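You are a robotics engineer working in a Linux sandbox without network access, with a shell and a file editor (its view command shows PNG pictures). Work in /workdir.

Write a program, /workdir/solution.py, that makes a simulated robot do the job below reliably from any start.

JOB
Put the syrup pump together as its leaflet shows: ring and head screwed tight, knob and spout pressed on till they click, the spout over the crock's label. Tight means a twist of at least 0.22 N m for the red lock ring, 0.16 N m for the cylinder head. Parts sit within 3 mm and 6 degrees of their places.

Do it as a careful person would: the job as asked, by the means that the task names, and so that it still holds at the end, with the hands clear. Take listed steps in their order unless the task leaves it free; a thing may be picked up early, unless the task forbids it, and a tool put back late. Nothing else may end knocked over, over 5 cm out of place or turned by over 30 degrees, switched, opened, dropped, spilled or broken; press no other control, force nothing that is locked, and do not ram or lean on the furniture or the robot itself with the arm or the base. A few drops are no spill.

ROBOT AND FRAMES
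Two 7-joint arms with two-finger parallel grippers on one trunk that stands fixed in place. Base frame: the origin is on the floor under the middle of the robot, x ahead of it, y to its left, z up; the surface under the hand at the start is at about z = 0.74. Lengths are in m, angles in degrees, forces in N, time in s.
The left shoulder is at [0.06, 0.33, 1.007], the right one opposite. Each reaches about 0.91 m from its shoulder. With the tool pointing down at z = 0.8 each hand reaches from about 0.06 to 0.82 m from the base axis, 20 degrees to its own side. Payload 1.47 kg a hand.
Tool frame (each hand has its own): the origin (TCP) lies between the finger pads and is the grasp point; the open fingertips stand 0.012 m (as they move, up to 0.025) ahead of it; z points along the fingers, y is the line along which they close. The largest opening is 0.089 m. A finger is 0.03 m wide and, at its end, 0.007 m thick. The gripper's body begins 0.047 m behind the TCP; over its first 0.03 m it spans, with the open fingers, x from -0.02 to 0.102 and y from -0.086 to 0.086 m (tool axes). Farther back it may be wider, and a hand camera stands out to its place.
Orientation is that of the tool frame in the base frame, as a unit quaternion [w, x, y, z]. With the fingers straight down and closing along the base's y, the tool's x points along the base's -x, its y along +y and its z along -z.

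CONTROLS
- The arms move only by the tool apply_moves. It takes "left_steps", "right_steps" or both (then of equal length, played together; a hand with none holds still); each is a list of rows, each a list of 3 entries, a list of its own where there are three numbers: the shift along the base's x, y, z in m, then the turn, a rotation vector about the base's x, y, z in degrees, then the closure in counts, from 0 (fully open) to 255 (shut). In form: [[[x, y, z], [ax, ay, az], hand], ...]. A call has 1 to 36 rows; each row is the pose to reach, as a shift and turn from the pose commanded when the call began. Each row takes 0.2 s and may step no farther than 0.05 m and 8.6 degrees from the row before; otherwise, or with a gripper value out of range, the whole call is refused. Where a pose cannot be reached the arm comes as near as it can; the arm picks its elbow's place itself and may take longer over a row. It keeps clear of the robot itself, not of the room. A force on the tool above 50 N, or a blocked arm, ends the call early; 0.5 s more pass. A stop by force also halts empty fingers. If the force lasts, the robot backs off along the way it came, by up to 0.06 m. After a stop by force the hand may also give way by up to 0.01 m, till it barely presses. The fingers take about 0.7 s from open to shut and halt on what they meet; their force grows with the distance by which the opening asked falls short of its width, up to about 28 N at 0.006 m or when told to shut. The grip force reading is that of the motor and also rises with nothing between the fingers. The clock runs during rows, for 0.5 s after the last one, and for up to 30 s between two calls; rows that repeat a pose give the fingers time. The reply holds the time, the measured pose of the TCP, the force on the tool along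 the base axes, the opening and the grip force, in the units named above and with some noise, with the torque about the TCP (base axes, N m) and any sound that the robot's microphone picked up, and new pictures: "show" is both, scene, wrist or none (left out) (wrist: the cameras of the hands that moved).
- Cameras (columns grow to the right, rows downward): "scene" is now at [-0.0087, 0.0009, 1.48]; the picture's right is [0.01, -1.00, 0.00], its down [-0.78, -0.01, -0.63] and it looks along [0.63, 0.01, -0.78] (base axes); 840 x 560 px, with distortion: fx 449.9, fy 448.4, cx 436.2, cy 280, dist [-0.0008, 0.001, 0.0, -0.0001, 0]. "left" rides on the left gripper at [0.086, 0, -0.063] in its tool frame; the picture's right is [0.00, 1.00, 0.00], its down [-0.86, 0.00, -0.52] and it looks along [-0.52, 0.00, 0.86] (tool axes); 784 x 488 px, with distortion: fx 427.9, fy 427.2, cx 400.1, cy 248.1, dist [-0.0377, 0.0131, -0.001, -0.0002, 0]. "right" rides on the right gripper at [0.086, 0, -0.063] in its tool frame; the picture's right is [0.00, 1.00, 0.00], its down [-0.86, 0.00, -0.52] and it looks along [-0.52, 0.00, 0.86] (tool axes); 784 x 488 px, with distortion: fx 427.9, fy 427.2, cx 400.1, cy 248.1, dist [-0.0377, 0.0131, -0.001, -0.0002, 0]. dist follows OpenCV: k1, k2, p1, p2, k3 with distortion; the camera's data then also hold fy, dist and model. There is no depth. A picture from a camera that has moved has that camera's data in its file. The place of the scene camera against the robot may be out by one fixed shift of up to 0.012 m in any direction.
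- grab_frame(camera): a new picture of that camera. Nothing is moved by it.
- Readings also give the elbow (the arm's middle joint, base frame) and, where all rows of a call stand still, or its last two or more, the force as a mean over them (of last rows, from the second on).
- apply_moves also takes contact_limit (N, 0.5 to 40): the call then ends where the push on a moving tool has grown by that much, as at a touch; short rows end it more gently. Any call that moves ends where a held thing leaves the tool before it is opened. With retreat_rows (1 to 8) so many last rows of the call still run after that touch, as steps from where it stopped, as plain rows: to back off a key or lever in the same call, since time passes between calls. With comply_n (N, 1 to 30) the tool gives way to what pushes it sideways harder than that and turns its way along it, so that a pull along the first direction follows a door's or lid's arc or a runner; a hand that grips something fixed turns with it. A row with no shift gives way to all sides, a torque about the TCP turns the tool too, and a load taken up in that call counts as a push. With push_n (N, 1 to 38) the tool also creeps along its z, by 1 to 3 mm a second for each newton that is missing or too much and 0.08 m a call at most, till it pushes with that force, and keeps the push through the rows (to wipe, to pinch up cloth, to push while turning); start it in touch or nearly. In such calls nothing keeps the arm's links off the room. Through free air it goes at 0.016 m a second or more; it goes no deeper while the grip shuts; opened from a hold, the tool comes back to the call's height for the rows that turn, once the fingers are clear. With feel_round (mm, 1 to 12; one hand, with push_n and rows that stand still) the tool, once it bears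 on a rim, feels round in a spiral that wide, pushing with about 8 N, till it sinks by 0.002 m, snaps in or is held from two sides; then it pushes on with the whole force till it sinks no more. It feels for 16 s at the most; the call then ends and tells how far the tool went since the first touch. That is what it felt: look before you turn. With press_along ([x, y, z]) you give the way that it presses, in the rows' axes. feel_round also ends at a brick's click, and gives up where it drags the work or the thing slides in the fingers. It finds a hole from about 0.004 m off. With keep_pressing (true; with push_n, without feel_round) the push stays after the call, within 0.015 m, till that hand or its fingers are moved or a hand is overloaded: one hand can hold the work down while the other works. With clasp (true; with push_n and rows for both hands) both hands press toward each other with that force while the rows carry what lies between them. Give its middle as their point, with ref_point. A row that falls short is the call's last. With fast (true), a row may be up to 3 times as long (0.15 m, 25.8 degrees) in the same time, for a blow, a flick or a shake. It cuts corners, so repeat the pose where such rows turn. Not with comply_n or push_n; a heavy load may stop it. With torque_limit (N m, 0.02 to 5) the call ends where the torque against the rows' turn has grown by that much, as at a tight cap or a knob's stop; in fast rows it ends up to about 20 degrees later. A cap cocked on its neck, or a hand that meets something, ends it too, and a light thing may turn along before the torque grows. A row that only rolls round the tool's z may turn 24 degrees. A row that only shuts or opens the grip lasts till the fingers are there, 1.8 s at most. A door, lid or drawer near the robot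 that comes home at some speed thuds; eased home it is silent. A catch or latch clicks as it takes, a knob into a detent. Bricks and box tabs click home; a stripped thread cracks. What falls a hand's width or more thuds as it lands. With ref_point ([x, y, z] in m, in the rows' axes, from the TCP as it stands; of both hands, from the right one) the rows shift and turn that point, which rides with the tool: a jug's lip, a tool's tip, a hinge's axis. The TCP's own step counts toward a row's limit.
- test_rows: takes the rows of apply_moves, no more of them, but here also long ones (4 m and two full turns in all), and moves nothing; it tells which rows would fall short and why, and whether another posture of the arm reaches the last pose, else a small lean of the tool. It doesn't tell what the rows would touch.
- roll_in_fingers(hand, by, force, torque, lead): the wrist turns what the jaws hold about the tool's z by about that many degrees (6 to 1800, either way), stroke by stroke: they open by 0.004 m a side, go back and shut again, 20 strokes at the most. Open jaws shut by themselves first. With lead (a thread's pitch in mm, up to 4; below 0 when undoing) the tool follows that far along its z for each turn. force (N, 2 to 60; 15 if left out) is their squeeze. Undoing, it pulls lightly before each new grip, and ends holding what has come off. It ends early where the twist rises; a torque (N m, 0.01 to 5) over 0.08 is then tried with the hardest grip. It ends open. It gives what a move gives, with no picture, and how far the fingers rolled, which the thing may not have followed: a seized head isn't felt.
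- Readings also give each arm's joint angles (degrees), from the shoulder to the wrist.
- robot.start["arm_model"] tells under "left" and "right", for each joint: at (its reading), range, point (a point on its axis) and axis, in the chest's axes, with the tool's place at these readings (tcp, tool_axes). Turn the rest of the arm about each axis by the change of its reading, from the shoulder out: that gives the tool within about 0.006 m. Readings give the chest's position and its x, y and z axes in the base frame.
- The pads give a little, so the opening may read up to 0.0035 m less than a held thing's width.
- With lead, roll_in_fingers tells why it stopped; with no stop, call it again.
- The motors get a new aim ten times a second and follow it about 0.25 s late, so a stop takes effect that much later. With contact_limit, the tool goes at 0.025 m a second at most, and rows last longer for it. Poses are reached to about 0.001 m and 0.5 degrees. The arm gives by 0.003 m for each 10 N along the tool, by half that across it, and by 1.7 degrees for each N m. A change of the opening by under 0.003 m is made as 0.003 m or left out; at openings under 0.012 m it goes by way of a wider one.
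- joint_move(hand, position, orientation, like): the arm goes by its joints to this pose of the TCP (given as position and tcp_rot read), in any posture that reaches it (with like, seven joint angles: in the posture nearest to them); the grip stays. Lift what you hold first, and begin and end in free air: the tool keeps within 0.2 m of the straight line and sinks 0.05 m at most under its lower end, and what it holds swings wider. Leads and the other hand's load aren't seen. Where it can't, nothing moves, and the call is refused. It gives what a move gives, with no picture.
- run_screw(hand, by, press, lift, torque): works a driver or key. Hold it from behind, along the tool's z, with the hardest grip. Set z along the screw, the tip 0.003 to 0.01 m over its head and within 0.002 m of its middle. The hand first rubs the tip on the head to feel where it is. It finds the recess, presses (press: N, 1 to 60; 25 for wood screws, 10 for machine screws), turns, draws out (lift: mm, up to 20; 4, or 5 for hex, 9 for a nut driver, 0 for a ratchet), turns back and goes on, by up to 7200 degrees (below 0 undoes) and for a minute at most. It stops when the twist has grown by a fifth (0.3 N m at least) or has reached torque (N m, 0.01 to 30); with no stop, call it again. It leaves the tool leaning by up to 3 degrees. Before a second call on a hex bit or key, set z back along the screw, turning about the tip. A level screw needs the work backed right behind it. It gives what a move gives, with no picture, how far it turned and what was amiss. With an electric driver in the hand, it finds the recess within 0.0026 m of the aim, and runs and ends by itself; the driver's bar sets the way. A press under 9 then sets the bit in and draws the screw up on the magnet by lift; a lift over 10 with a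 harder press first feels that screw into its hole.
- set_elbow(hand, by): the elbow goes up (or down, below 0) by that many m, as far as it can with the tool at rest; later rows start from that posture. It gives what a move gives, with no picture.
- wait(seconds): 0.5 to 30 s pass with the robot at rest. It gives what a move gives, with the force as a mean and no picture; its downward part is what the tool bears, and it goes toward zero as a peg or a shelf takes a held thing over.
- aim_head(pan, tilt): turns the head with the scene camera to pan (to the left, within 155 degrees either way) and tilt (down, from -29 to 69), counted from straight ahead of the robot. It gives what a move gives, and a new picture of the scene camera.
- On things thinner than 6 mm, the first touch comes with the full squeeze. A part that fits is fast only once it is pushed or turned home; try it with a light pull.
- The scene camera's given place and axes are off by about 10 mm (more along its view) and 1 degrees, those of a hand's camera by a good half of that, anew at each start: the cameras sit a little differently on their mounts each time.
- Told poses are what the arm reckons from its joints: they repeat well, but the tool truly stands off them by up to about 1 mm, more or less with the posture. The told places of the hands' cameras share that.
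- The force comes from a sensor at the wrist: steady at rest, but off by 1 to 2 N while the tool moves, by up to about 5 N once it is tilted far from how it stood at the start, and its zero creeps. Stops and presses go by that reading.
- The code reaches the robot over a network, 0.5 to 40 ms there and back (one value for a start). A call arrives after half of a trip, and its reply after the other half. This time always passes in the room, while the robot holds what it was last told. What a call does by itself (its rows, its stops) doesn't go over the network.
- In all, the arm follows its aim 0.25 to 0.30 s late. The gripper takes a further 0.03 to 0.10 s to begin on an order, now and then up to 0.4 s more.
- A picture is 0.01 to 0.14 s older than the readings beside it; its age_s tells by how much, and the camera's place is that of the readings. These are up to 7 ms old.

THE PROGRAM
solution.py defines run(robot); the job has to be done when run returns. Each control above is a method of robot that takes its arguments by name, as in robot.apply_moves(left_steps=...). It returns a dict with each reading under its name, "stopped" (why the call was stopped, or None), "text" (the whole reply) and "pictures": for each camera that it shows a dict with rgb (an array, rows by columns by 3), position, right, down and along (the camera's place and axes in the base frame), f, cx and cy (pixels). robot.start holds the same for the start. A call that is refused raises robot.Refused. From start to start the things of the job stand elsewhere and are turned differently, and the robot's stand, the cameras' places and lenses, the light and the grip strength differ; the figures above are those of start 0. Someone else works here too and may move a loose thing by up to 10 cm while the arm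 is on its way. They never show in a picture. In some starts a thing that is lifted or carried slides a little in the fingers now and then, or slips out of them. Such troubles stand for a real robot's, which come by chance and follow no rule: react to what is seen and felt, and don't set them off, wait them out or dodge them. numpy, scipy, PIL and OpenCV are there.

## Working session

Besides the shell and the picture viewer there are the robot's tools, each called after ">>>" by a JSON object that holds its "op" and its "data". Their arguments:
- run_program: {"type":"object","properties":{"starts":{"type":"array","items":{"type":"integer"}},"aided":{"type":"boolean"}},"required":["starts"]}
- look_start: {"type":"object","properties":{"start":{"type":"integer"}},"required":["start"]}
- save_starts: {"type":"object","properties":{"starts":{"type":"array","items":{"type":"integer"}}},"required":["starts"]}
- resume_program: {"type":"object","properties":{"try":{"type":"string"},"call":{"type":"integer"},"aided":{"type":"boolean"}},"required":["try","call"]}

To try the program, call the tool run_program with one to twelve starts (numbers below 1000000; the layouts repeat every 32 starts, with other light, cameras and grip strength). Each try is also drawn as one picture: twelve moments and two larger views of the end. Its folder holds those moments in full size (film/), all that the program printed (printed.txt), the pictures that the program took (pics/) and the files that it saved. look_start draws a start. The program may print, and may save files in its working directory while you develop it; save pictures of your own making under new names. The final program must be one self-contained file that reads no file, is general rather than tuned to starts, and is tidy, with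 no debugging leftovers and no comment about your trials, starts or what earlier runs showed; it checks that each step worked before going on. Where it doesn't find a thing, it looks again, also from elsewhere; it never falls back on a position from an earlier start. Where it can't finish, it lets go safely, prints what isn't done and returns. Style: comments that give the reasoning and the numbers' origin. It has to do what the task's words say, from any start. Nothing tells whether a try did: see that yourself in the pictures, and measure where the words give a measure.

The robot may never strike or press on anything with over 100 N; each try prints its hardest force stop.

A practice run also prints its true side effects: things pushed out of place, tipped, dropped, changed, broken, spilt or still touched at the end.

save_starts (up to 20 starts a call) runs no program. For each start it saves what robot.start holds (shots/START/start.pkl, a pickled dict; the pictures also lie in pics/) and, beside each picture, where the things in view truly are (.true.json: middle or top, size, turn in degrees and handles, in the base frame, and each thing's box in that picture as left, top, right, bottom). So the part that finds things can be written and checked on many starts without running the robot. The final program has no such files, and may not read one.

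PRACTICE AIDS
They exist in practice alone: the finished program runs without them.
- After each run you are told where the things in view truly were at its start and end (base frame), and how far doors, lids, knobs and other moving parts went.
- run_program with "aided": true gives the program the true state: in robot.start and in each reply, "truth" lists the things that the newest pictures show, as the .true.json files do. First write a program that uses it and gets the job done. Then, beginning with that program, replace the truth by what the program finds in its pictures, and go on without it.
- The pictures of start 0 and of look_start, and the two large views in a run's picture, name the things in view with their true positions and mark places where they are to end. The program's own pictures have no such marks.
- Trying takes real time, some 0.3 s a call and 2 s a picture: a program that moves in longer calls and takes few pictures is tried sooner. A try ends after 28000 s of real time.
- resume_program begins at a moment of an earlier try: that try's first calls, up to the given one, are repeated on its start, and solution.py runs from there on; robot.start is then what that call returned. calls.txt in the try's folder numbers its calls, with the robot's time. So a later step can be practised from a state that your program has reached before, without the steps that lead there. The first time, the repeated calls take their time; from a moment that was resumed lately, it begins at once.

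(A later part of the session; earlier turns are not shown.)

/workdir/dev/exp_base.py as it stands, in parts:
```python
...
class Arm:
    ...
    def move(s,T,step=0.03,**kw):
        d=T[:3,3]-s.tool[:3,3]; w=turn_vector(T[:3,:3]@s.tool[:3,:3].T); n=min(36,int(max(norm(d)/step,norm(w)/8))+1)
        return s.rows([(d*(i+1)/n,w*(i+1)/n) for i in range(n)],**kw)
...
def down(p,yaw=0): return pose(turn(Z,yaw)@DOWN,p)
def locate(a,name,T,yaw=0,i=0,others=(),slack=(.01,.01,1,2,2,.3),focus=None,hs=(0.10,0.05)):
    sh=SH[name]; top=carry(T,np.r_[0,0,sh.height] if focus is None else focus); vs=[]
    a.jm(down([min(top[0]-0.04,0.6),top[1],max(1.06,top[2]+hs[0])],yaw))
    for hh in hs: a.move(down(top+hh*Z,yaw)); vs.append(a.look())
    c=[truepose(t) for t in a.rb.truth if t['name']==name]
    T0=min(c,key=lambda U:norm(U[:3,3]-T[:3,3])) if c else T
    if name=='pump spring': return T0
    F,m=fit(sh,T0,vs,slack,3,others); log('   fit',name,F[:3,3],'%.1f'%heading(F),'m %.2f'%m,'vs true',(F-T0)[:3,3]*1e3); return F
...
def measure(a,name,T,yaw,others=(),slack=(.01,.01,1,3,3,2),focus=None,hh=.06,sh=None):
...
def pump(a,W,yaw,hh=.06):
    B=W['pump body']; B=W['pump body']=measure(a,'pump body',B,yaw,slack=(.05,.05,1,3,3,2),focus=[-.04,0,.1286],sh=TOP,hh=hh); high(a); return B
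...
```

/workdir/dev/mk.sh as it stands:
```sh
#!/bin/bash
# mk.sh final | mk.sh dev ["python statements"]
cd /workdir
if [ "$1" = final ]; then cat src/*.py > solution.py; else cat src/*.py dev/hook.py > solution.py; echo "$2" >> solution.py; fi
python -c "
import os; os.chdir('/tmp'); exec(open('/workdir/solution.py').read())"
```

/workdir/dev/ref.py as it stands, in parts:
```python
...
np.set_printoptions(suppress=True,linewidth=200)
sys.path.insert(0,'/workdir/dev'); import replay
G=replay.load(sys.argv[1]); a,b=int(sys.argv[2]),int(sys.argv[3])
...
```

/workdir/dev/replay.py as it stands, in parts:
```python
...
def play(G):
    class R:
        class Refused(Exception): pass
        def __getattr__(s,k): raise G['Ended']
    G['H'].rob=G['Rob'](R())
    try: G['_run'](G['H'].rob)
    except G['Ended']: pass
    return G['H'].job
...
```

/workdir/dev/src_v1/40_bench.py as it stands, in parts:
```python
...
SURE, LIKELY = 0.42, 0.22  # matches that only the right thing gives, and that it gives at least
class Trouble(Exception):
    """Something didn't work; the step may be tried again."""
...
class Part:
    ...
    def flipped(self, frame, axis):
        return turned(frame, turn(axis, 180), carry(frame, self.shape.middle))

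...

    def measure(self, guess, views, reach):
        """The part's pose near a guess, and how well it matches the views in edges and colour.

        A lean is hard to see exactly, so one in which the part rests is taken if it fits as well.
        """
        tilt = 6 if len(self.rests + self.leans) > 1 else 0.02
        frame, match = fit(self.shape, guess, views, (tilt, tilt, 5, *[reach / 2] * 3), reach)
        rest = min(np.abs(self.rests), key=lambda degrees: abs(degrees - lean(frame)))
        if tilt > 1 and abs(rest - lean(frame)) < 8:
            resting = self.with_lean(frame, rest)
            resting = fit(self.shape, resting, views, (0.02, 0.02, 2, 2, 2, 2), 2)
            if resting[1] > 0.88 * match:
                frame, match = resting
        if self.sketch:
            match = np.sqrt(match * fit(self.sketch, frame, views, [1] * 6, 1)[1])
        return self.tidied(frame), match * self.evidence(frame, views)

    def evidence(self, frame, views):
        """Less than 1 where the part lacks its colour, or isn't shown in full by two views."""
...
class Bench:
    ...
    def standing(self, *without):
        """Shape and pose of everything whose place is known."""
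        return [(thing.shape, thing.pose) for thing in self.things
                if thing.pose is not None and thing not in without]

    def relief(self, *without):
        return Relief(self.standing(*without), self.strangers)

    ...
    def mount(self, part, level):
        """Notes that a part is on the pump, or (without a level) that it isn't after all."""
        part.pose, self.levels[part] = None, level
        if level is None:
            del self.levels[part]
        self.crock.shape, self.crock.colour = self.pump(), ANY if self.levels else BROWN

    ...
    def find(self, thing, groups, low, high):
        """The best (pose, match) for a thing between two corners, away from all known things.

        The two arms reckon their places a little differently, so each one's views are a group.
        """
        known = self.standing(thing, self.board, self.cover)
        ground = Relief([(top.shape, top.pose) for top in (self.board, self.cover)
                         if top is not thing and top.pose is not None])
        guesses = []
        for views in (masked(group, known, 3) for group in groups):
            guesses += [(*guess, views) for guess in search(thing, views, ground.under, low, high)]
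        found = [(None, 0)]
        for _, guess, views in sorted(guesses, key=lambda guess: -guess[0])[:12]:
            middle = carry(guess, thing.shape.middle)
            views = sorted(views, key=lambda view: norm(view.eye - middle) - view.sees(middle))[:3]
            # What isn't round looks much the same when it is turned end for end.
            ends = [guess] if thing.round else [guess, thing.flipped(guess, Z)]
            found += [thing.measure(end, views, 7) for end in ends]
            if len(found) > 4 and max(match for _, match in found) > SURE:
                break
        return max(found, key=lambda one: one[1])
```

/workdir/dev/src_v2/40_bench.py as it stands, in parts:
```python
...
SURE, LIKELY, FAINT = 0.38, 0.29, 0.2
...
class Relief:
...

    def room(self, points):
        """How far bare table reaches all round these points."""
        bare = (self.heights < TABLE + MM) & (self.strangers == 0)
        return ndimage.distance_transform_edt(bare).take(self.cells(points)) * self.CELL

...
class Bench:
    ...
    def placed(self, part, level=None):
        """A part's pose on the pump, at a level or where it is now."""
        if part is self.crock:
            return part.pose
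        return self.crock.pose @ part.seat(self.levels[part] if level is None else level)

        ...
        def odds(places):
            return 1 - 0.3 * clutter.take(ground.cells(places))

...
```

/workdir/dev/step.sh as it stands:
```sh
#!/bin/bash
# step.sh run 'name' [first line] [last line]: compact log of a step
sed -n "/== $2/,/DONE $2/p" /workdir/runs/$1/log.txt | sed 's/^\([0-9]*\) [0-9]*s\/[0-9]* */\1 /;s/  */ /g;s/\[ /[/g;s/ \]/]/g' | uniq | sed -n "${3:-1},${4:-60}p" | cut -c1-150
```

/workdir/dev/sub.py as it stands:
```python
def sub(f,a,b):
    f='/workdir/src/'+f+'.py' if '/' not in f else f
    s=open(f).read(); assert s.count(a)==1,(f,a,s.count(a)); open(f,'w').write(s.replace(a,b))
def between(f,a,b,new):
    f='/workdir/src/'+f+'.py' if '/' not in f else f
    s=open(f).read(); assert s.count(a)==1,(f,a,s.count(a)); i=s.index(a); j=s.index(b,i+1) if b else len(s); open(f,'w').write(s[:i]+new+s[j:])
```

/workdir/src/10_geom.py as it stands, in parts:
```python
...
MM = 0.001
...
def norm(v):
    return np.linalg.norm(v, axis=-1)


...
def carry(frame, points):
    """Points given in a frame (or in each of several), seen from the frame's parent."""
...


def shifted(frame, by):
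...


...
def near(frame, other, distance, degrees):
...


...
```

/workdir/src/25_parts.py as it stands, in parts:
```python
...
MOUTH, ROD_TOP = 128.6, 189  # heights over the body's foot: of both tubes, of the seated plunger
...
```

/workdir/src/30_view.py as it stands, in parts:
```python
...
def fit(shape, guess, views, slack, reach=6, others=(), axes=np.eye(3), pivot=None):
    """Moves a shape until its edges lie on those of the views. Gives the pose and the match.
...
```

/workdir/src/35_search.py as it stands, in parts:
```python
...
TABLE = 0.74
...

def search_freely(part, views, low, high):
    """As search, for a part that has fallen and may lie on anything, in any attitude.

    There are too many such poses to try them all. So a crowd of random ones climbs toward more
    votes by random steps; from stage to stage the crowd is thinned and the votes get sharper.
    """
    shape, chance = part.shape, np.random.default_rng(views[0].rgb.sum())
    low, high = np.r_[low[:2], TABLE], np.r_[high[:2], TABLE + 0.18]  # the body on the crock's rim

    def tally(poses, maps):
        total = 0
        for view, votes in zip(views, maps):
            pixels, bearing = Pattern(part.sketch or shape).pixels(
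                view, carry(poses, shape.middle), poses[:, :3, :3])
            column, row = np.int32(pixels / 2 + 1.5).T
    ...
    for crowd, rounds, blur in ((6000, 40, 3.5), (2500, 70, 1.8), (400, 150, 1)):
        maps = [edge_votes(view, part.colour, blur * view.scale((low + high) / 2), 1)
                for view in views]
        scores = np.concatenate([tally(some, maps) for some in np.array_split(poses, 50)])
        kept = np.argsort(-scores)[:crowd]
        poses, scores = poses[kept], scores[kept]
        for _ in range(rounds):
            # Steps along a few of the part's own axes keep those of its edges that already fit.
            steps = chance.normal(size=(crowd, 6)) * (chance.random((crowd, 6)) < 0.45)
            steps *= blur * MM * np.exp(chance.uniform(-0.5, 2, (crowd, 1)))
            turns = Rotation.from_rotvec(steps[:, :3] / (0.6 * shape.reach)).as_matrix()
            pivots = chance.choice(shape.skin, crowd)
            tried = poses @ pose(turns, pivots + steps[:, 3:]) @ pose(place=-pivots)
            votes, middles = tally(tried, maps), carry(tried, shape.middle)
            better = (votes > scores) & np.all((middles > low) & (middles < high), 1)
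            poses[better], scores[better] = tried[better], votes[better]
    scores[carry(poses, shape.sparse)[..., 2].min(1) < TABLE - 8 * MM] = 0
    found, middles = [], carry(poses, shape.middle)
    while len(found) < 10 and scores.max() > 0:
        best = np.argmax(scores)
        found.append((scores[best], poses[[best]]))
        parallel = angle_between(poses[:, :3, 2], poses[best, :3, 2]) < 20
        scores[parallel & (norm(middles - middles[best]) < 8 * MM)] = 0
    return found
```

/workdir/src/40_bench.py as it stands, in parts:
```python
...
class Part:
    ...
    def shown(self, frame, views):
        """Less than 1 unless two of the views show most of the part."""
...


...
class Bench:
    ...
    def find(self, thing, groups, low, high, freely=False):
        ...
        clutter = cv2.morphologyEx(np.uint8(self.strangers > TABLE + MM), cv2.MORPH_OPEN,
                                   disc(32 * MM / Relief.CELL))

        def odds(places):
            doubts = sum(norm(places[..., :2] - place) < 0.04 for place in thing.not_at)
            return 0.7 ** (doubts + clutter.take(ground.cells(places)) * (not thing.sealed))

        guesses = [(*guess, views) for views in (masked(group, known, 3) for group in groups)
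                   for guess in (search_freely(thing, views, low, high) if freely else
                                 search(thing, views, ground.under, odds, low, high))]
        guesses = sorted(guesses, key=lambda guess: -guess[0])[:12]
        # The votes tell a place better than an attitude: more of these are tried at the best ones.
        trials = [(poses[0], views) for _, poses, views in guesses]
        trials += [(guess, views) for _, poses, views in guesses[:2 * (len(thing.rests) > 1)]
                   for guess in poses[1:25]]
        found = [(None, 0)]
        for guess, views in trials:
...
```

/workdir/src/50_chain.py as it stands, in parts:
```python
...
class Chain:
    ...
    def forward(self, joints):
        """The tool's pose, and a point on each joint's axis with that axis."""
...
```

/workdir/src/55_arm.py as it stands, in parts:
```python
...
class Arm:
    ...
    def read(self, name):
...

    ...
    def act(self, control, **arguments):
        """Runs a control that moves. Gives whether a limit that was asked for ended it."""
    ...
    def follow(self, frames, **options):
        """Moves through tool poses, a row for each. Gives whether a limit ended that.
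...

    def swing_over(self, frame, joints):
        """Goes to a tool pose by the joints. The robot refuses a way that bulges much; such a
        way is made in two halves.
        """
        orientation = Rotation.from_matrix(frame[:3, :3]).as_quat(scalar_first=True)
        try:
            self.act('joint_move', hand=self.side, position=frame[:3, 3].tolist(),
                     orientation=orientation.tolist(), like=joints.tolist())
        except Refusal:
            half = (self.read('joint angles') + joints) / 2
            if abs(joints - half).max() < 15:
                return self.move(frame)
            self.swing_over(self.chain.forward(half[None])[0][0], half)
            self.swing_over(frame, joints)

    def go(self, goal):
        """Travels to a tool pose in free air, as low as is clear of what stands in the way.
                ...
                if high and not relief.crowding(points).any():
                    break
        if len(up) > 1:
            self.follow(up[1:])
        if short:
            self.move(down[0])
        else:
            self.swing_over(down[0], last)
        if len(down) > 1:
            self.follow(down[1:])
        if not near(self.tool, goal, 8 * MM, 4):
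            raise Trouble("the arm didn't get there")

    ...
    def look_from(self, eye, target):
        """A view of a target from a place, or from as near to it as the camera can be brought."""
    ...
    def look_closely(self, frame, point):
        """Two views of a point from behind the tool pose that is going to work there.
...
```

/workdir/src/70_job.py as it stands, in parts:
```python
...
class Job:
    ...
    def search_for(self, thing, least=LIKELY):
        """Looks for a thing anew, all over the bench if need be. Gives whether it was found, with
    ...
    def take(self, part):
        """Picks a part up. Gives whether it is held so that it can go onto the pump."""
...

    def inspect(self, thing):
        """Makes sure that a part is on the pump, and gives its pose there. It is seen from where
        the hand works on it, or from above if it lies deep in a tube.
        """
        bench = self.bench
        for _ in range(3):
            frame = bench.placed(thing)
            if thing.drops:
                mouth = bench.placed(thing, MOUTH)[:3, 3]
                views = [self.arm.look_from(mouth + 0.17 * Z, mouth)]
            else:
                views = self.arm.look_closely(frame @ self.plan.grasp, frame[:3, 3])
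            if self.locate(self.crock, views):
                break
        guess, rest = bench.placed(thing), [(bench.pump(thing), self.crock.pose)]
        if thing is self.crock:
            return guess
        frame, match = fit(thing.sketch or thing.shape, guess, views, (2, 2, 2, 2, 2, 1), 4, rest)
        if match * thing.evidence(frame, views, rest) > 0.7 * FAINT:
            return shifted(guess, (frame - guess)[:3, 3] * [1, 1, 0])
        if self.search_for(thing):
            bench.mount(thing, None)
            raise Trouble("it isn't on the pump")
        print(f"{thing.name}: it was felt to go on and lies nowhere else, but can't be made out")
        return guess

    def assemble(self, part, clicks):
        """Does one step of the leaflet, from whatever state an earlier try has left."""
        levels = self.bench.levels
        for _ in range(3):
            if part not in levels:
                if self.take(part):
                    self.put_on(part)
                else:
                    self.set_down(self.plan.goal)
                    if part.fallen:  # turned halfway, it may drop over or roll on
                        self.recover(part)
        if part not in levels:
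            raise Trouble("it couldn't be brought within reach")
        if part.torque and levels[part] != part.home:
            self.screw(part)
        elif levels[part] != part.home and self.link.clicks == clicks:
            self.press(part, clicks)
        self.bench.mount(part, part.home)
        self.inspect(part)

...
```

```bash
cd /workdir && dev/step.sh 034_start81 'cylinder head' 1 48 | grep -v "fit \|evidence"; echo; dev/step.sh 034_start67 'knob' 1 110 | grep -v "fit \|evidence\|crock m\|push" | head -75
```

```text
447 == cylinder head
447 plan w50 3.6 left pad[0. 0. 20.] pick hd113 ln0 place hd-134 ln0
456 measure cylinder head m0.50 [0.455 0.346 0.748] hd23.4 ln0.0 err[-0.4 -0.1 0.3] true hd80 ln0
456 plan w50 3.1 left pad[0. 0. 20.] pick hd-82 ln0 place hd76 ln0
463 touches take False [0.8 0.2 0.1] [1.2 -0.1 0.3]
465 taken w 0.05 27.7
469 DROP cylinder head [0.5354, 0.1113, 1.0322]
470 STOP the held thing left the tool
470 TROUBLE cylinder head it slipped out of the fingers @ assemble put_on aim look_closely go move
484 find crock m0.49 [0.499 0.113 0.79] hd-179.3 ln0.0 err[0.5 0. 0.] true hd-178 ln0
484 == cylinder head
497 find cylinder head m0.42 [0.36 -0.03 0.75] hd22.8 ln0.0 err[-174.1 -142.2 -260.5] true hd177 ln0
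497 find cylinder head m0.29 [0.579 0.097 0.777] hd-179.3 ln91.2 err[45.4 -14.6 -233.2] true hd177 ln0
497 plan w50 3.3 left pad[0. 0. 20.] pick hd-82 ln0 place hd76 ln0
505 measure cylinder head m0.31 [0.361 -0.03 0.751] hd-54.6 ln0.0 err[-173.2 -142. -259.2] true hd177 ln0
505 find cylinder head m0.31 [0.361 -0.03 0.751] hd-23.1 ln0.0 err[-173.2 -141.8 -259.4] true hd177 ln0
505 plan w50 3.0 left pad[0. 0. 20.] pick hd-25 ln0 place hd-134 ln0
510 touches take False [-0.2 0.1 -0.8] [0.9 -0.1 0.4]
512 taken w 0.05 27.2
519 hold [0.544 0.115 1.011] hd160.9 ln1.8 err[-0.1 -0.8 2.3] true hd-90 ln180
519 measure crock m0.50 [0.5 0.113 0.79] hd-179.4 ln0.0 err[0.6 0.1 0.2] true hd-178 ln0
521 touches aim False [0.6 0.2 0.6] [1.2 -0.3 0.1]
523 hold [0.54 0.113 0.94] hd-179.5 ln0.1 err[0.1 -0.6 2.4] true hd-70 ln178
527 touches feel_into False [-0.2 -0. -0.6] [0.7 -0.2 -0.1]
529 touches put_on True [0.5 0.4 16.7] [0.8 0.4 0.4]
529 TROUBLE cylinder head it stuck 8 mm short of its seat @ assemble put_on
534 touches set_down True [0.2 0.3 4.9] [0.8 0.1 0.9]
551 find crock m0.46 [0.5 0.113 0.79] hd-179.3 ln0.0 err[0.8 0.2 -0.1] true hd-178 ln0
551 == cylinder head
551 plan w50 3.2 left pad[0. 0. 20.] pick hd-55 ln0 place hd-134 ln0
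559 measure cylinder head m0.33 [0.361 -0.03 0.751] hd-128.9 ln0.0 err[0.9 0.4 2.1] true hd39 ln180
559 find cylinder head m0.33 [0.361 -0.03 0.751] hd-123.0 ln0.0 err[0.8 0.4 2.1] true hd39 ln180
559 plan w50 3.0 left pad[0. 0. 20.] pick hd-54 ln0 place hd-104 ln0
564 touches take False [-0.3 0.2 -0.2] [1.2 -0.2 0.4]
566 taken w 0.05 27.7
573 hold [0.544 0.117 1.012] hd140.6 ln1.9 err[0.3 -0.8 1.5] true hd-51 ln180
573 measure crock m0.50 [0.5 0.113 0.79] hd-179.3 ln0.0 err[0.8 0.3 0.1] true hd-178 ln0

638 == knob
638 plan w40 3.1 left pad[0. 0. 17.] pick hd-5 ln22 place hd-22 ln22
645 measure knob m0.68 [0.719 0.011 0.751] hd-177.8 ln0.0 err[0.9 -0.6 -1.6] true hd-135 ln0
645 plan w40 2.8 left pad[0. 0. 12.] pick hd2 ln15 place hd-7 ln15
650 touches take False [-0.5 -0.3 0.1] [0.3 0.3 -0.3]
652 taken w 0.0396 27.7
652 DROP knob [0.6971, 0.0213, 1.0193]
653 STOP the held thing left the tool
653 TROUBLE knob it slipped out of the fingers @ assemble put_on aim look_closely go
668 == knob
677 find knob m0.34 [0.788 0.023 0.753] hd88.7 ln0.0 err[4.5 0.7 -6.7] true hd133 ln148
677 find knob m0.45 [0.786 0.022 0.756] hd171.8 ln149.7 err[3.1 -0.3 -3.8] true hd133 ln148
677 plan none
677 bearing w22 5.8 left pad[0. 0. 13.] pick hd-7 ln0 place hd-7 ln0
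677 plan none
677 plan w40 23.8 right pad[-9. 0. 21.] pick hd-52 ln22 place hd-45 ln75
677 plan w40 10.0 left pad[5. -0. 12.] pick hd-45 ln0 place hd68 ln90
677 plan w40 29.2 right pad[-9. 0. 21.] pick hd-52 ln22 place hd0 ln75
677 plan w40 24.4 left pad[-9. 0. 21.] pick hd35 ln22 place hd45 ln75
677 plan w40 6.9 left pad[0. -0. 17.] pick hd-8 ln30 place hd-30 ln0
685 measure knob m0.52 [0.785 0.022 0.755] hd172.9 ln148.6 err[2.5 -0. -4.7] true hd133 ln148
685 plan none
685 plan w40 21.9 right pad[-9. 0. 21.] pick hd-64 ln27 place hd-45 ln75
685 plan w40 10.1 right pad[5. 0. 12.] pick hd-45 ln0 place hd98 ln90
685 plan w40 27.1 right pad[-9. 0. 21.] pick hd-64 ln27 place hd0 ln75
685 plan w40 22.0 left pad[-9. 0. 21.] pick hd8 ln17 place hd45 ln75
685 plan w40 6.4 right pad[-5. 0. 17.] pick hd14 ln46 place hd-45 ln15
690 touches take False [-0.2 -0.4 -0.2] [-0.2 0.5 0.9]
691 TROUBLE knob the fingers didn't close on it as they should @ assemble take seize
707 == knob
707 plan none
707 bearing w22 5.7 left pad[0. 0. 13.] pick hd-7 ln0 place hd-7 ln0
707 plan none
707 plan w40 26.9 right pad[-9. 0. 21.] pick hd-64 ln27 place hd-45 ln75
707 plan w40 9.8 left pad[5. -0. 12.] pick hd-45 ln0 place hd68 ln90
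707 plan w40 32.3 right pad[-9. 0. 21.] pick hd-64 ln27 place hd0 ln75
707 plan w40 21.2 left pad[-9. 0. 21.] pick hd8 ln17 place hd45 ln75
707 plan w40 12.3 left pad[0. -0. 12.] pick hd45 ln15 place hd-112 ln105
707 plan w40 6.0 left pad[0. -0. 17.] pick hd-7 ln31 place hd-30 ln0
715 measure knob m0.25 [0.79 0.022 0.756] hd172.0 ln145.5 err[-0.7 -0.7 1.7] true hd126 ln180
715 find knob m0.42 [0.793 0.022 0.741] hd32.3 ln0.0 err[2. -1.2 -13.2] true hd126 ln180
715 plan w40 7.2 left pad[-0. 0. 17.] pick hd2 ln30 place hd68 ln30
720 touches take False [0.4 0. 0.7] [0.6 0.6 -0.1]
722 taken w 0.0396 27.8
729 hold [0.622 0.104 1.01] hd-169.8 ln10.5 err[1.6 -0.1 -7.5] true hd-152 ln170
733 touches aim False [-0.3 -0.4 0.5] [0.4 0.3 -0.6]
735 hold [0.635 0.142 0.959] hd171.6 ln0.4 err[0.5 0.3 -7.7] true hd-169 ln180
739 touches feel_into False [0.8 -0.4 5.7] [-0.1 1. 7.8]
741 touches put_on True [1. -0.2 15.5] [0.6 0.3 -0.3]
744 bearing w0 1.5 left pad[0. 0. 20.] pick hd67 ln0 place hd67 ln0
757 touches reach_for True [0.4 -0.4 10.5] [0.7 0.6 -0.2]
757 TROUBLE knob the fingers came down on something @ assemble press reach_for
772 == knob
772 bearing w0 1.5 left pad[0. 0. 20.] pick hd-37 ln0 place hd-37 ln0
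786 touches reach_for True [-0.2 0.1 10.6] [0.8 0.7 -0.1]
786 TROUBLE knob the fingers came down on something @ assemble press reach_for
803 == knob
803 bearing w0 1.6 left pad[0. 0. 20.] pick hd-97 ln0 place hd-97 ln0
817 touches reach_for True [0.2 0.3 10.4] [0.4 0.7 -0.2]
817 TROUBLE knob the fingers came down on something @ assemble press reach_for
834 == knob
834 bearing w0 4.5 left pad[-11. 0. 21.] pick hd8 ln22 place hd8 ln22
846 touches reach_for True [-0.8 0.6 7.4] [0.9 0.4 0.3]
859 TROUBLE knob it didn't click @ assemble press
871 == knob
871 bearing w0 5.0 left pad[-12. -0. 21.] pick hd-52 ln30 place hd-52 ln30
```

```bash
cd /workdir && cp -r src dev/src_v4 && cat dev/sub.py; grep -n "sparse" src/20_shapes.py; for p in 'pump body' cover 'lock ring' 'small ball' 'large ball' spring plunger 'cylinder head' collar knob spout; do echo -n "$p: "; cat runs/03[01]_*/log.txt | grep -B3 "DONE $p" | grep -E "fit inspect|evidence" | awk '/fit inspect/{m=substr($5,2)} /evidence/{print m*$4}' | sort -n | awk '{a[NR]=$1} END{print NR,a[1],a[2],a[int(NR/2)],a[NR]}'; done
```

```text
def sub(f,a,b):
    f='/workdir/src/'+f+'.py' if '/' not in f else f
    s=open(f).read(); assert s.count(a)==1,(f,a,s.count(a)); open(f,'w').write(s.replace(a,b))
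def between(f,a,b,new):
    f='/workdir/src/'+f+'.py' if '/' not in f else f
    s=open(f).read(); assert s.count(a)==1,(f,a,s.count(a)); i=s.index(a); j=s.index(b,i+1) if b else len(s); open(f,'w').write(s[:i]+new+s[j:])
220:        self.sparse = self.skin[::len(self.skin) // 200 + 1]
pump body: 24 0.38 0.41 0.47 0.55
cover: 23 0.46 0.46 0.54 0.6
lock ring: 23 0.4 0.43 0.48 0.55
small ball: 23 0.3 0.31 0.4 0.55
large ball: 23 0.1813 0.2109 0.3318 0.4224
spring: 23 0.2752 0.3285 0.441 0.5
plunger: 22 0.41 0.42 0.47 0.55
cylinder head: 22 0.41 0.42 0.5 0.58
collar: 44 0.36 0.41 0.53 0.67
knob: 21 0.39 0.42 0.55 0.71
spout: 20 0.43 0.43 0.57 0.69
```

```bash
cd /workdir && cat > /tmp/e.py <<'E'
import sys; sys.path.insert(0,'/workdir/dev')
from sub import *
between('55_arm','    def swing_over(','    def go(','''    def swing_over(self, frame, joints, splits=3):
        """Goes to a tool pose by the joints. The robot refuses a way that bulges much; such a
        way is made in two halves, or straight if it is short.
        """
        orientation = Rotation.from_matrix(frame[:3, :3]).as_quat(scalar_first=True)
        try:
            self.act('joint_move', hand=self.side, position=frame[:3, 3].tolist(),
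                     orientation=orientation.tolist(), like=joints.tolist())
        except Refusal:
            half = (self.read('joint angles') + joints) / 2
            if abs(joints - half).max() < 15 or not splits:
                self.move(frame)
            else:
                self.swing_over(self.chain.forward(half[None])[0][0], half, splits - 1)
                self.swing_over(frame, joints, splits - 1)

''')
sub('55_arm','''        if len(down) > 1:
            self.follow(down[1:])
''','''        if len(down) > 1 and near(self.tool, down[0], 0.02, 5):
            self.follow(down[1:])
''')
sub('40_bench','''    def room(self, points):''','''    def bears(self, points, play):
        """Whether each set of points rests on something and sinks into nothing, within a play."""
        cells, z = self.cells(points), points[..., 2]
        support = np.maximum(self.widened[2], self.strangers).take(cells)
        sunk = np.mean(z < self.heights.take(cells) - play, -1)
        return (sunk < 0.1) & np.any(z < support + play, -1)

    def room(self, points):''')
sub('40_bench','''        known = self.standing(thing, self.board, self.cover)
        if freely:''','''        known, relief = self.standing(thing, self.board, self.cover), self.relief(thing)
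        if freely:''')
sub('40_bench','''(search_freely(thing, views, low, high) if freely else''','''(search_freely(thing, views, relief.bears, low, high) if freely else''')
sub('40_bench','''            # What isn't round looks much the same when it is turned end for end.
            for end in [guess] if thing.round else [guess, thing.flipped(guess, Z)]:
                frame, match = thing.measure(end, views, 7)
                found.append((frame, match * odds(middle) * thing.shown(frame, views)))
''','''            # What isn't round looks much the same when it is turned end for end.
            for end in [guess] if thing.round else [guess, thing.flipped(guess, Z)]:
                frame, match = thing.measure(end, views, 7)
                if not thing.fallen or relief.bears(carry(frame, thing.shape.sparse), 7 * MM):
                    found.append((frame, match * odds(middle) * thing.shown(frame, views)))
''')
between('40_bench','    def measure(self, guess, views, reach):','        tilt = 6 if','''    def measure(self, guess, views, reach):
        """The part's pose near a guess, and how well it matches the views in edges and colour.

        A round part that has fallen may lie upside down, and looks much the same then.
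        """
        guesses = [guess]
        if self.fallen and self.round and not self.two_ended:
            guesses.append(self.flipped(guess, guess[:3, 0]))
        return max((self.fitted(one, views, reach) for one in guesses), key=lambda one: one[1])

    def fitted(self, guess, views, reach):
        """A lean is hard to see exactly, so one in which the part rests wins if it fits as well."""
''')
sub('35_search','def search_freely(part, views, low, high):','def search_freely(part, views, bears, low, high):')
sub('35_search','''    votes by random steps; from stage to stage the crowd is thinned and the votes get sharper.
''','''    votes by random steps; from stage to stage the crowd is thinned and the votes get sharper.
    For points on the part and a play, bears tells whether it could lie so.
''')
sub('35_search','''            poses[better], scores[better] = tried[better], votes[better]
    scores[carry(poses, shape.sparse)[..., 2].min(1) < TABLE - 8 * MM] = 0
''','''            poses[better], scores[better] = tried[better], votes[better]
        possible = bears(carry(poses, shape.sparse), 8 * blur * MM)
        poses, scores = poses[possible], scores[possible]
''')
sub('35_search','''            steps = chance.normal(size=(crowd, 6)) * (chance.random((crowd, 6)) < 0.45)
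            steps *= blur * MM * np.exp(chance.uniform(-0.5, 2, (crowd, 1)))
''','''            steps = chance.normal(size=(len(kept), 6)) * (chance.random((len(kept), 6)) < 0.45)
            steps *= blur * MM * np.exp(chance.uniform(-0.5, 2, (len(kept), 1)))
''')
sub('35_search','chance.choice(shape.skin, crowd)','chance.choice(shape.skin, len(kept))')
sub('35_search','''        poses, scores = poses[possible], scores[possible]
''','''        if not possible.any():
            return []
        poses, scores = poses[possible], scores[possible]
''')
between('70_job','    def inspect(self, thing):','    def assemble(','''    def sight(self, thing):
        """A part's pose on the pump, and how well it matches there. It is seen from where the
        hand works on it, or from above if it lies deep in a tube.
        """
        bench = self.bench
        for _ in range(3):
            frame = bench.placed(thing)
            if thing.drops:
                mouth = bench.placed(thing, MOUTH)[:3, 3]
                views = [self.arm.look_from(mouth + 0.17 * Z, mouth)]
            else:
                views = self.arm.look_closely(frame @ self.plan.grasp, frame[:3, 3])
            if self.locate(self.crock, views):
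                break
        guess, rest = bench.placed(thing), [(bench.pump(thing), self.crock.pose)]
        if thing is self.crock:
            return guess, 1
        frame, match = fit(thing.sketch or thing.shape, guess, views, (2, 2, 2, 2, 2, 1), 4, rest)
        match *= thing.evidence(frame, views, rest)
        return shifted(guess, (frame - guess)[:3, 3] * [1, 1, 0]), match

    def inspect(self, thing):
        """Makes sure that a part is on the pump, and gives its pose there."""
        frame, match = self.sight(thing)
        if match > 0.7 * FAINT:
            return frame
        if self.search_for(thing):
            self.bench.mount(thing, None)
            raise Trouble("it isn't on the pump")
        print(f"{thing.name}: it was felt to go on and lies nowhere else, but can't be made out")
        return self.bench.placed(thing)

    def check_fall(self, part):
        """Looks whether a part that slipped out right over its place has dropped into it."""
        tool = self.bench.placed(part, part.loose) @ self.plan.grasp
        if norm(part.hint - tool[:2, 3]) < 0.02:
            self.bench.mount(part, part.home if part.drops else part.loose)
            if self.sight(part)[1] < LIKELY:
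                self.bench.mount(part, None)

''')
sub('70_job','''        levels = self.bench.levels
        for _ in range(3):
''','''        levels = self.bench.levels
        if part.fallen and part.pose is None and part not in levels and self.plan.arm:
            self.check_fall(part)
        for _ in range(3):
''')
E
python /tmp/e.py; awk 'length>100' src/*.py; sed -n 1,60p src/30_view.py | head -5; grep -n "def fit" -A62 src/30_view.py
```

```text
# ---------------------------------------------------------------------------------------------
# Pictures, and fitting shapes to their edges
# ---------------------------------------------------------------------------------------------

BEARINGS = 8  # directions into which edges are sorted
184:def fit(shape, guess, views, slack, reach=6, others=(), axes=np.eye(3), pivot=None):
185-    """Moves a shape until its edges lie on those of the views. Gives the pose and the match.
186-
187-    slack is the expected error of the guess about (degrees) and along (mm) the given axes, at
188-    the pivot; reach is how far (mm) edges are looked for. The match is the share of the outline
189-    that lies on a clear edge.
190-    """
191-    frame, moved, match = guess, np.zeros(6), 0
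192-    stiffness = 1 / np.square(slack, dtype=float)
193-    for distance, starts in ((reach, 60), (reach / 2, 30), (0.7, 1)):
194-        about = carry(frame, shape.middle if pivot is None else pivot)
195-        outlines = [(view, *view.outline(shape, frame, others)) for view in views]
196-        outlines = [outline for outline in outlines if len(outline[1])]
197-        if not outlines:
198-            return guess, 0
199-        radius = np.clip(max(o[0].scale(about) for o in outlines) * distance * MM, 3, 40)
200-        # Errors along an edge go together: some 8 pixels of it count as one measurement.
201-        rows = [(view.rates(points, normals, about) @ np.kron(np.eye(2), axes), lengths / 8,
202-                 *view.crossings(points, normals, radius))
203-                for view, points, normals, lengths in outlines]
204-        rates, weights, offsets, clear = map(np.concatenate, zip(*rows))
205-        step, found = best_step(rates, weights, offsets, clear, stiffness, moved, starts)
206-        moved += step
207-        frame = shifted(turned(frame, turn(axes @ step[:3], 1), about), axes @ step[3:] * MM)
208-        match = found / (weights.sum() + 4)
209-    return frame, match
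210-
211-
212-# The straight edges that outline a finger for its own camera, in mm from the middle of the
213-# pad's end (x, y outward, z): two ends, and the side on which the background lies.
214-FINGER_EDGES = np.array([[[15.85, 7.0, -15.0], [15.85, 7.0, -5.0], [1, 1, 0]],
215-                         [[-14.75, 0.15, -21.0], [-14.75, 0.15, -6.0], [-1, -1, 0]],
216-                         [[-10.0, 0.2, -1.05], [10.0, 0.2, -1.05], [0, -1, 1]],
217-                         [[15.3, 2.2, -1.7], [15.3, 6.0, -1.7], [1, 0, 1]],
218-                         [[7.75, 14.0, -33.0], [7.75, 14.0, -20.0], [1, 1, 0]]]) * MM
219-
220-
221-def camera_in_tool(shots):
222-    """Where a hand's camera truly sits, from (picture, opening) of its own black fingers.
223-
224-    Gives that pose and the share of the fingers' edges that were found where it puts them.
225-    """
226-    count = 12
227-    line = np.linspace(FINGER_EDGES[:, 0], FINGER_EDGES[:, 1], count, axis=1).reshape(-1, 3)
228-    directions = np.repeat(unit(FINGER_EDGES[:, 1] - FINGER_EDGES[:, 0]), count, 0)
229-    outside = np.repeat(FINGER_EDGES[:, 2], count, 0)
230-
231-    def finger_edges(camera):
232-        for picture, opening in shots:
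233-            view = View(picture, camera)
234-            for side in np.array([[1, 1, 1], [1, -1, 1]]):
235-                points = (line + [0, opening / 2, fingertip(opening)]) * side
236-                normals = view.across(points, directions * side)
237-                away = view.project(points + outside * side) - view.project(points)
238-                yield view, points, normals * np.sign(np.sum(normals * away, 1))[:, None]
239-
240-    # The camera may be 15 mm off: first try all shifts for dark inside and bright outside.
241-    shifts = np.mgrid[-18:18:25j, -18:18:25j, -18:18:25j].reshape(3, -1).T * MM
242-    contrast = 0
243-    for view, points, normals in finger_edges(CAMERA):
244-        light = np.log(cv2.GaussianBlur(view.rgb.max(2), (0, 0), 1.5) + 10.0)
245-        pixels = view.project(points[::2] - shifts[:, None])
246-        step = view.at(light, pixels + 5 * normals[::2]) - view.at(light, pixels - 5 * normals[::2])
```

```bash
cd /workdir && cat > /tmp/e.py <<'E'
import sys; sys.path.insert(0,'/workdir/dev')
from sub import *
sub('70_job','''        if norm(part.hint - tool[:2, 3]) < 0.02:''','''        if norm(part.hint - tool[:2, 3]) < 0.02 and not part.rubs:''')
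E
python /tmp/e.py; dev/mk.sh dev "H.drop={'cylinder head':1,'knob':1,'collar':.6,'lock ring':.6,'plunger':.5,'spring':.4}"
```

```text
(no output)
```

>>> {"op": "run_program", "data": {"starts": [81,67,83,78,66,95], "aided": true}}

```text
start 81: the program ran to its end; ended at 1910 s after 1147 calls; force stops 0; side effects: none; picture: runs/035_start81/film.png
truly, at the start (base frame, m): syrup crock middle [0.497, 0.113, 0.79], turned -88.0 degrees; pump body middle [0.605, 0.244, 0.804], turned -96.0 degrees; crock cover middle [0.612, 0.413, 0.748], turned -77.0 degrees; large valve ball middle [0.376, 0.14, 0.749], turned 1.0 degrees; small valve ball middle [0.416, -0.006, 0.746], turned -76.0 degrees; pump spring middle [0.636, 0.121, 0.775], turned -61.0 degrees; plunger middle [0.671, -0.16, 0.795], turned -74.0 degrees; portion collar middle [0.695, 0.076, 0.746], turned 93.0 degrees; portion collar middle [0.621, -0.109, 0.754], turned -2.0 degrees; red lock ring middle [0.423, 0.241, 0.746], turned 67.0 degrees; cylinder head middle [0.455, 0.346, 0.748], turned 170.0 degrees; pump knob middle [0.404, -0.083, 0.753], turned -138.0 degrees; pump spout middle [0.49, -0.216, 0.758], turned -53.0 degrees; crumb pan middle [0.45, -0.35, 0.749], turned -90.0 degrees; black roller middle [0.625, -0.255, 0.765], turned -90.0 degrees; drying board middle [0.602, -0.098, 0.754], turned -84.0 degrees
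truly, at the end (base frame, m): syrup crock middle [0.5, 0.072, 0.79], turned -87.0 degrees; pump body middle [0.502, 0.072, 0.81], turned -89.0 degrees; crock cover middle [0.501, 0.072, 0.848], turned -89.0 degrees; plunger middle [0.542, 0.073, 0.887], turned 77.0 degrees; portion collar middle [0.542, 0.074, 0.886], turned -147.0 degrees; portion collar middle [0.542, 0.074, 0.898], turned -127.0 degrees; red lock ring middle [0.542, 0.073, 0.849], turned -160.0 degrees; cylinder head middle [0.542, 0.073, 0.872], turned -145.0 degrees; pump knob middle [0.542, 0.073, 0.937], turned -173.0 degrees; pump spout middle [0.49, -0.216, 0.758], turned -53.0 degrees; brass thumb nut middle [0.43, -0.492, 0.748], turned -90.0 degrees; brass thumb nut middle [0.43, -0.554, 0.748], turned -90.0 degrees; green nozzle cap middle [0.43, -0.616, 0.75], turned -90.0 degrees; batter nozzle middle [0.43, -0.685, 0.769], turned -90.0 degrees; crumb pan middle [0.454, -0.346, 0.749], turned -92.0 degrees; nozzle holder middle [0.43, -0.685, 0.753], turned -90.0 degrees
pump body: it slipped out of the fingers
spring: it slipped out of the fingers
cylinder head: it slipped out of the fingers
collar: it slipped out of the fingers
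knob: it slipped out of the fingers
spout: the fingers came down on something
spout: the fingers came down on something
spout: the fingers came down on something
spout: the fingers came down on something
spout: the fingers came down on something
spout: the fingers came down on something
spout: the fingers came down on something
Not done: spout

start 67: the program ran to its end; ended at 762 s after 433 calls; force stops 0; side effects: sp spring is still touched; picture: runs/035_start67/film.png
truly, at the start (base frame, m): syrup crock middle [0.59, 0.149, 0.79], turned -95.0 degrees; pump body middle [0.651, 0.276, 0.804], turned 98.0 degrees; crock cover middle [0.639, 0.426, 0.748], turned -95.0 degrees; large valve ball middle [0.489, 0.0, 0.757], turned -70.0 degrees; small valve ball middle [0.474, 0.09, 0.746], turned -173.0 degrees; pump spring middle [0.736, -0.051, 0.775], turned 103.0 degrees; plunger middle [0.693, -0.107, 0.795], turned -13.0 degrees; portion collar middle [0.381, 0.06, 0.746], turned -151.0 degrees; portion collar middle [0.66, -0.043, 0.754], turned -95.0 degrees; red lock ring middle [0.467, 0.258, 0.746], turned 11.0 degrees; cylinder head middle [0.412, 0.339, 0.748], turned -102.0 degrees; pump knob middle [0.718, 0.012, 0.753], turned -45.0 degrees; pump spout middle [0.535, -0.108, 0.775], turned -90.0 degrees; drying board middle [0.558, -0.043, 0.754], turned -90.0 degrees; crumb pan middle [0.45, -0.3, 0.749], turned -90.0 degrees; black roller middle [0.625, -0.205, 0.765], turned -90.0 degrees
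truly, at the end (base frame, m): syrup crock middle [0.666, 0.134, 0.79], turned -104.0 degrees; pump body middle [0.668, 0.134, 0.81], turned -105.0 degrees; crock cover middle [0.669, 0.135, 0.848], turned -105.0 degrees; small valve ball middle [0.621, 0.148, 0.859], turned -38.0 degrees; pump spring middle [0.632, 0.132, 0.991], turned 102.0 degrees; plunger middle [0.693, -0.107, 0.795], turned -13.0 degrees; portion collar middle [0.381, 0.06, 0.746], turned -151.0 degrees; portion collar middle [0.66, -0.043, 0.754], turned -95.0 degrees; red lock ring middle [0.707, 0.124, 0.849], turned -120.0 degrees; cylinder head middle [0.412, 0.339, 0.748], turned -102.0 degrees; pump knob middle [0.718, 0.012, 0.753], turned -45.0 degrees; pump spout middle [0.535, -0.108, 0.775], turned -90.0 degrees; drying board middle [0.558, -0.043, 0.754], turned -90.0 degrees; syrup pump leaflet middle [0.894, 0.163, 0.873], turned -90.0 degrees; black roller middle [0.625, -0.205, 0.765], turned -90.0 degrees
spring: it slipped out of the fingers

start 83: the program ran to its end; ended at 2004 s after 1099 calls; force stops 0; side effects: none; picture: runs/035_start83/film.png
truly, at the start (base frame, m): syrup crock middle [0.586, 0.121, 0.79], turned -88.0 degrees; pump body middle [0.645, 0.255, 0.804], turned -88.0 degrees; crock cover middle [0.509, 0.396, 0.748], turned -82.0 degrees; large valve ball middle [0.721, 0.03, 0.749], turned -51.0 degrees; small valve ball middle [0.605, -0.082, 0.754], turned -31.0 degrees; pump spring middle [0.395, 0.074, 0.775], turned 108.0 degrees; plunger middle [0.55, -0.048, 0.795], turned -20.0 degrees; portion collar middle [0.452, 0.057, 0.746], turned 126.0 degrees; portion collar middle [0.696, -0.042, 0.754], turned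 5.0 degrees; red lock ring middle [0.431, 0.164, 0.746], turned 89.0 degrees; cylinder head middle [0.462, 0.281, 0.748], turned -173.0 degrees; pump knob middle [0.626, -0.179, 0.761], turned -11.0 degrees; pump spout middle [0.541, -0.145, 0.775], turned -90.0 degrees; crumb pan middle [0.45, -0.35, 0.749], turned -90.0 degrees; drying board middle [0.565, -0.08, 0.754], turned -90.0 degrees; black roller middle [0.625, -0.255, 0.765], turned -90.0 degrees
truly, at the end (base frame, m): syrup crock middle [0.636, 0.123, 0.79], turned -90.0 degrees; pump body middle [0.637, 0.123, 0.81], turned -91.0 degrees; crock cover middle [0.636, 0.122, 0.848], turned -91.0 degrees; plunger middle [0.677, 0.122, 0.887], turned -123.0 degrees; portion collar middle [0.677, 0.123, 0.886], turned -1.0 degrees; portion collar middle [0.677, 0.122, 0.898], turned -38.0 degrees; red lock ring middle [0.677, 0.122, 0.849], turned -81.0 degrees; cylinder head middle [0.677, 0.122, 0.872], turned 90.0 degrees; pump knob middle [0.677, 0.122, 0.937], turned -147.0 degrees; pump spout middle [0.554, 0.125, 0.885], turned -92.0 degrees; brass thumb nut middle [0.43, -0.492, 0.748], turned -90.0 degrees; brass thumb nut middle [0.43, -0.554, 0.748], turned -90.0 degrees; green nozzle cap middle [0.43, -0.616, 0.75], turned -90.0 degrees; batter nozzle middle [0.43, -0.685, 0.769], turned -90.0 degrees; crumb pan middle [0.45, -0.35, 0.749], turned -90.0 degrees; nozzle holder middle [0.43, -0.685, 0.753], turned -90.0 degrees
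spring: it slipped out of the fingers
cylinder head: it slipped out of the fingers
collar: it slipped out of the fingers
knob: it slipped out of the fingers
knob: the fingers came down on something
knob: the fingers came down on something
knob: the fingers came down on something
knob: the fingers came down on something
The pump is together.

start 78: the program ran to its end; ended at 6674 s after 3101 calls; force stops 0; side effects: sp knob on the floor; picture: runs/035_start78/film.png
truly, at the start (base frame, m): syrup crock middle [0.526, 0.05, 0.79], turned -95.0 degrees; pump body middle [0.504, 0.183, 0.804], turned -98.0 degrees; crock cover middle [0.612, 0.335, 0.748], turned -88.0 degrees; large valve ball middle [0.404, 0.01, 0.749], turned -26.0 degrees; small valve ball middle [0.658, 0.114, 0.746], turned -95.0 degrees; pump spring middle [0.536, -0.121, 0.783], turned -132.0 degrees; plunger middle [0.587, -0.286, 0.78], turned 40.0 degrees; portion collar middle [0.703, -0.229, 0.746], turned 179.0 degrees; portion collar middle [0.334, 0.025, 0.746], turned -62.0 degrees; red lock ring middle [0.472, 0.382, 0.746], turned 10.0 degrees; cylinder head middle [0.373, 0.214, 0.748], turned 1.0 degrees; pump knob middle [0.363, -0.174, 0.757], turned -78.0 degrees; pump spout middle [0.491, -0.195, 0.775], turned -90.0 degrees; drying board middle [0.515, -0.13, 0.754], turned -90.0 degrees; black roller middle [0.575, -0.305, 0.765], turned -90.0 degrees; red roller middle [0.575, -0.367, 0.765], turned -90.0 degrees
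truly, at the end (base frame, m): 
spring: it slipped out of the fingers
cylinder head: it slipped out of the fingers
cylinder head: it slipped out of the fingers
knob: it slipped out of the fingers
knob: its place couldn't be made out
knob: its place couldn't be made out
knob: its place couldn't be made out

start 66: the program ran to its end; ended at 1545 s after 958 calls; force stops 0; side effects: none; picture: runs/035_start66/film.png
truly, at the start (base frame, m): syrup crock middle [0.518, -0.029, 0.79], turned -92.0 degrees; pump body middle [0.622, 0.099, 0.804], turned -91.0 degrees; crock cover middle [0.569, 0.25, 0.748], turned -75.0 degrees; large valve ball middle [0.666, 0.005, 0.749], turned 122.0 degrees; small valve ball middle [0.335, -0.163, 0.746], turned 23.0 degrees; pump spring middle [0.488, -0.287, 0.783], turned 176.0 degrees; plunger middle [0.439, -0.316, 0.795], turned 90.0 degrees; portion collar middle [0.357, -0.083, 0.746], turned -176.0 degrees; portion collar middle [0.607, -0.222, 0.754], turned 145.0 degrees; red lock ring middle [0.381, 0.094, 0.746], turned 27.0 degrees; cylinder head middle [0.384, 0.236, 0.748], turned 34.0 degrees; pump knob middle [0.372, -0.018, 0.753], turned 126.0 degrees; pump spout middle [0.686, -0.113, 0.752], turned 14.0 degrees; drying board middle [0.515, -0.23, 0.754], turned -90.0 degrees; black roller middle [0.575, -0.405, 0.765], turned -90.0 degrees; scratched plate middle [0.6, 0.43, 0.752], turned -90.0 degrees
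truly, at the end (base frame, m): syrup crock middle [0.52, -0.044, 0.79], turned -82.0 degrees; pump body middle [0.521, -0.044, 0.81], turned -81.0 degrees; crock cover middle [0.521, -0.045, 0.848], turned -81.0 degrees; small valve ball middle [0.472, -0.054, 0.859], turned -153.0 degrees; plunger middle [0.561, -0.038, 0.887], turned -119.0 degrees; portion collar middle [0.56, -0.038, 0.886], turned -19.0 degrees; portion collar middle [0.56, -0.038, 0.898], turned -103.0 degrees; red lock ring middle [0.561, -0.038, 0.849], turned 63.0 degrees; cylinder head middle [0.561, -0.038, 0.872], turned -74.0 degrees; pump knob middle [0.561, -0.038, 0.937], turned -78.0 degrees; pump spout middle [0.44, -0.058, 0.885], turned -80.0 degrees; crumb pan middle [0.4, -0.5, 0.749], turned -90.0 degrees; black thumb nut middle [0.515, 0.612, 0.822], turned -90.0 degrees; brass thumb nut middle [0.38, -0.642, 0.748], turned -90.0 degrees; brass thumb nut middle [0.38, -0.704, 0.748], turned -90.0 degrees; waffle baker lid middle [0.529, 0.72, 0.84], turned -90.0 degrees
spring: it slipped out of the fingers
cylinder head: it slipped out of the fingers
collar: it slipped out of the fingers
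knob: it slipped out of the fingers
The pump is together.

start 95: the program ran to its end; ended at 1426 s after 916 calls; force stops 0; side effects: none; picture: runs/035_start95/film.png
truly, at the start (base frame, m): syrup crock middle [0.444, 0.15, 0.79], turned 82.0 degrees; pump body middle [0.526, 0.291, 0.804], turned -77.0 degrees; crock cover middle [0.558, 0.459, 0.748], turned -98.0 degrees; large valve ball middle [0.346, -0.081, 0.749], turned 176.0 degrees; small valve ball middle [0.711, -0.01, 0.746], turned 163.0 degrees; pump spring middle [0.572, 0.106, 0.775], turned -36.0 degrees; plunger middle [0.35, 0.039, 0.787], turned 60.0 degrees; portion collar middle [0.677, 0.247, 0.746], turned -46.0 degrees; portion collar middle [0.552, 0.04, 0.754], turned -105.0 degrees; red lock ring middle [0.363, 0.268, 0.746], turned -104.0 degrees; cylinder head middle [0.369, 0.451, 0.748], turned 47.0 degrees; pump knob middle [0.694, 0.142, 0.753], turned 117.0 degrees; pump spout middle [0.491, -0.095, 0.775], turned -90.0 degrees; black roller middle [0.575, -0.205, 0.765], turned -90.0 degrees; drying board middle [0.515, -0.03, 0.754], turned -90.0 degrees; red roller middle [0.575, -0.267, 0.765], turned -90.0 degrees
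truly, at the end (base frame, m): syrup crock middle [0.444, 0.15, 0.79], turned 82.0 degrees; pump body middle [0.444, 0.149, 0.81], turned 81.0 degrees; crock cover middle [0.445, 0.15, 0.848], turned 81.0 degrees; plunger middle [0.405, 0.156, 0.887], turned 32.0 degrees; portion collar middle [0.405, 0.156, 0.898], turned -160.0 degrees; portion collar middle [0.405, 0.156, 0.886], turned -85.0 degrees; red lock ring middle [0.405, 0.156, 0.849], turned 134.0 degrees; cylinder head middle [0.405, 0.156, 0.872], turned 71.0 degrees; pump knob middle [0.405, 0.156, 0.937], turned 2.0 degrees; pump spout middle [0.526, 0.136, 0.885], turned 81.0 degrees; brass thumb nut middle [0.38, -0.504, 0.748], turned -90.0 degrees; brass thumb nut middle [0.38, -0.442, 0.748], turned -90.0 degrees; green nozzle cap middle [0.38, -0.566, 0.75], turned -90.0 degrees; batter nozzle middle [0.38, -0.635, 0.769], turned -90.0 degrees; nozzle holder middle [0.38, -0.635, 0.753], turned -90.0 degrees; roller frame middle [0.525, -0.56, 0.806], turned -90.0 degrees
spring: it slipped out of the fingers
cylinder head: it slipped out of the fingers
collar: it slipped out of the fingers
knob: it slipped out of the fingers
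The pump is together.
```

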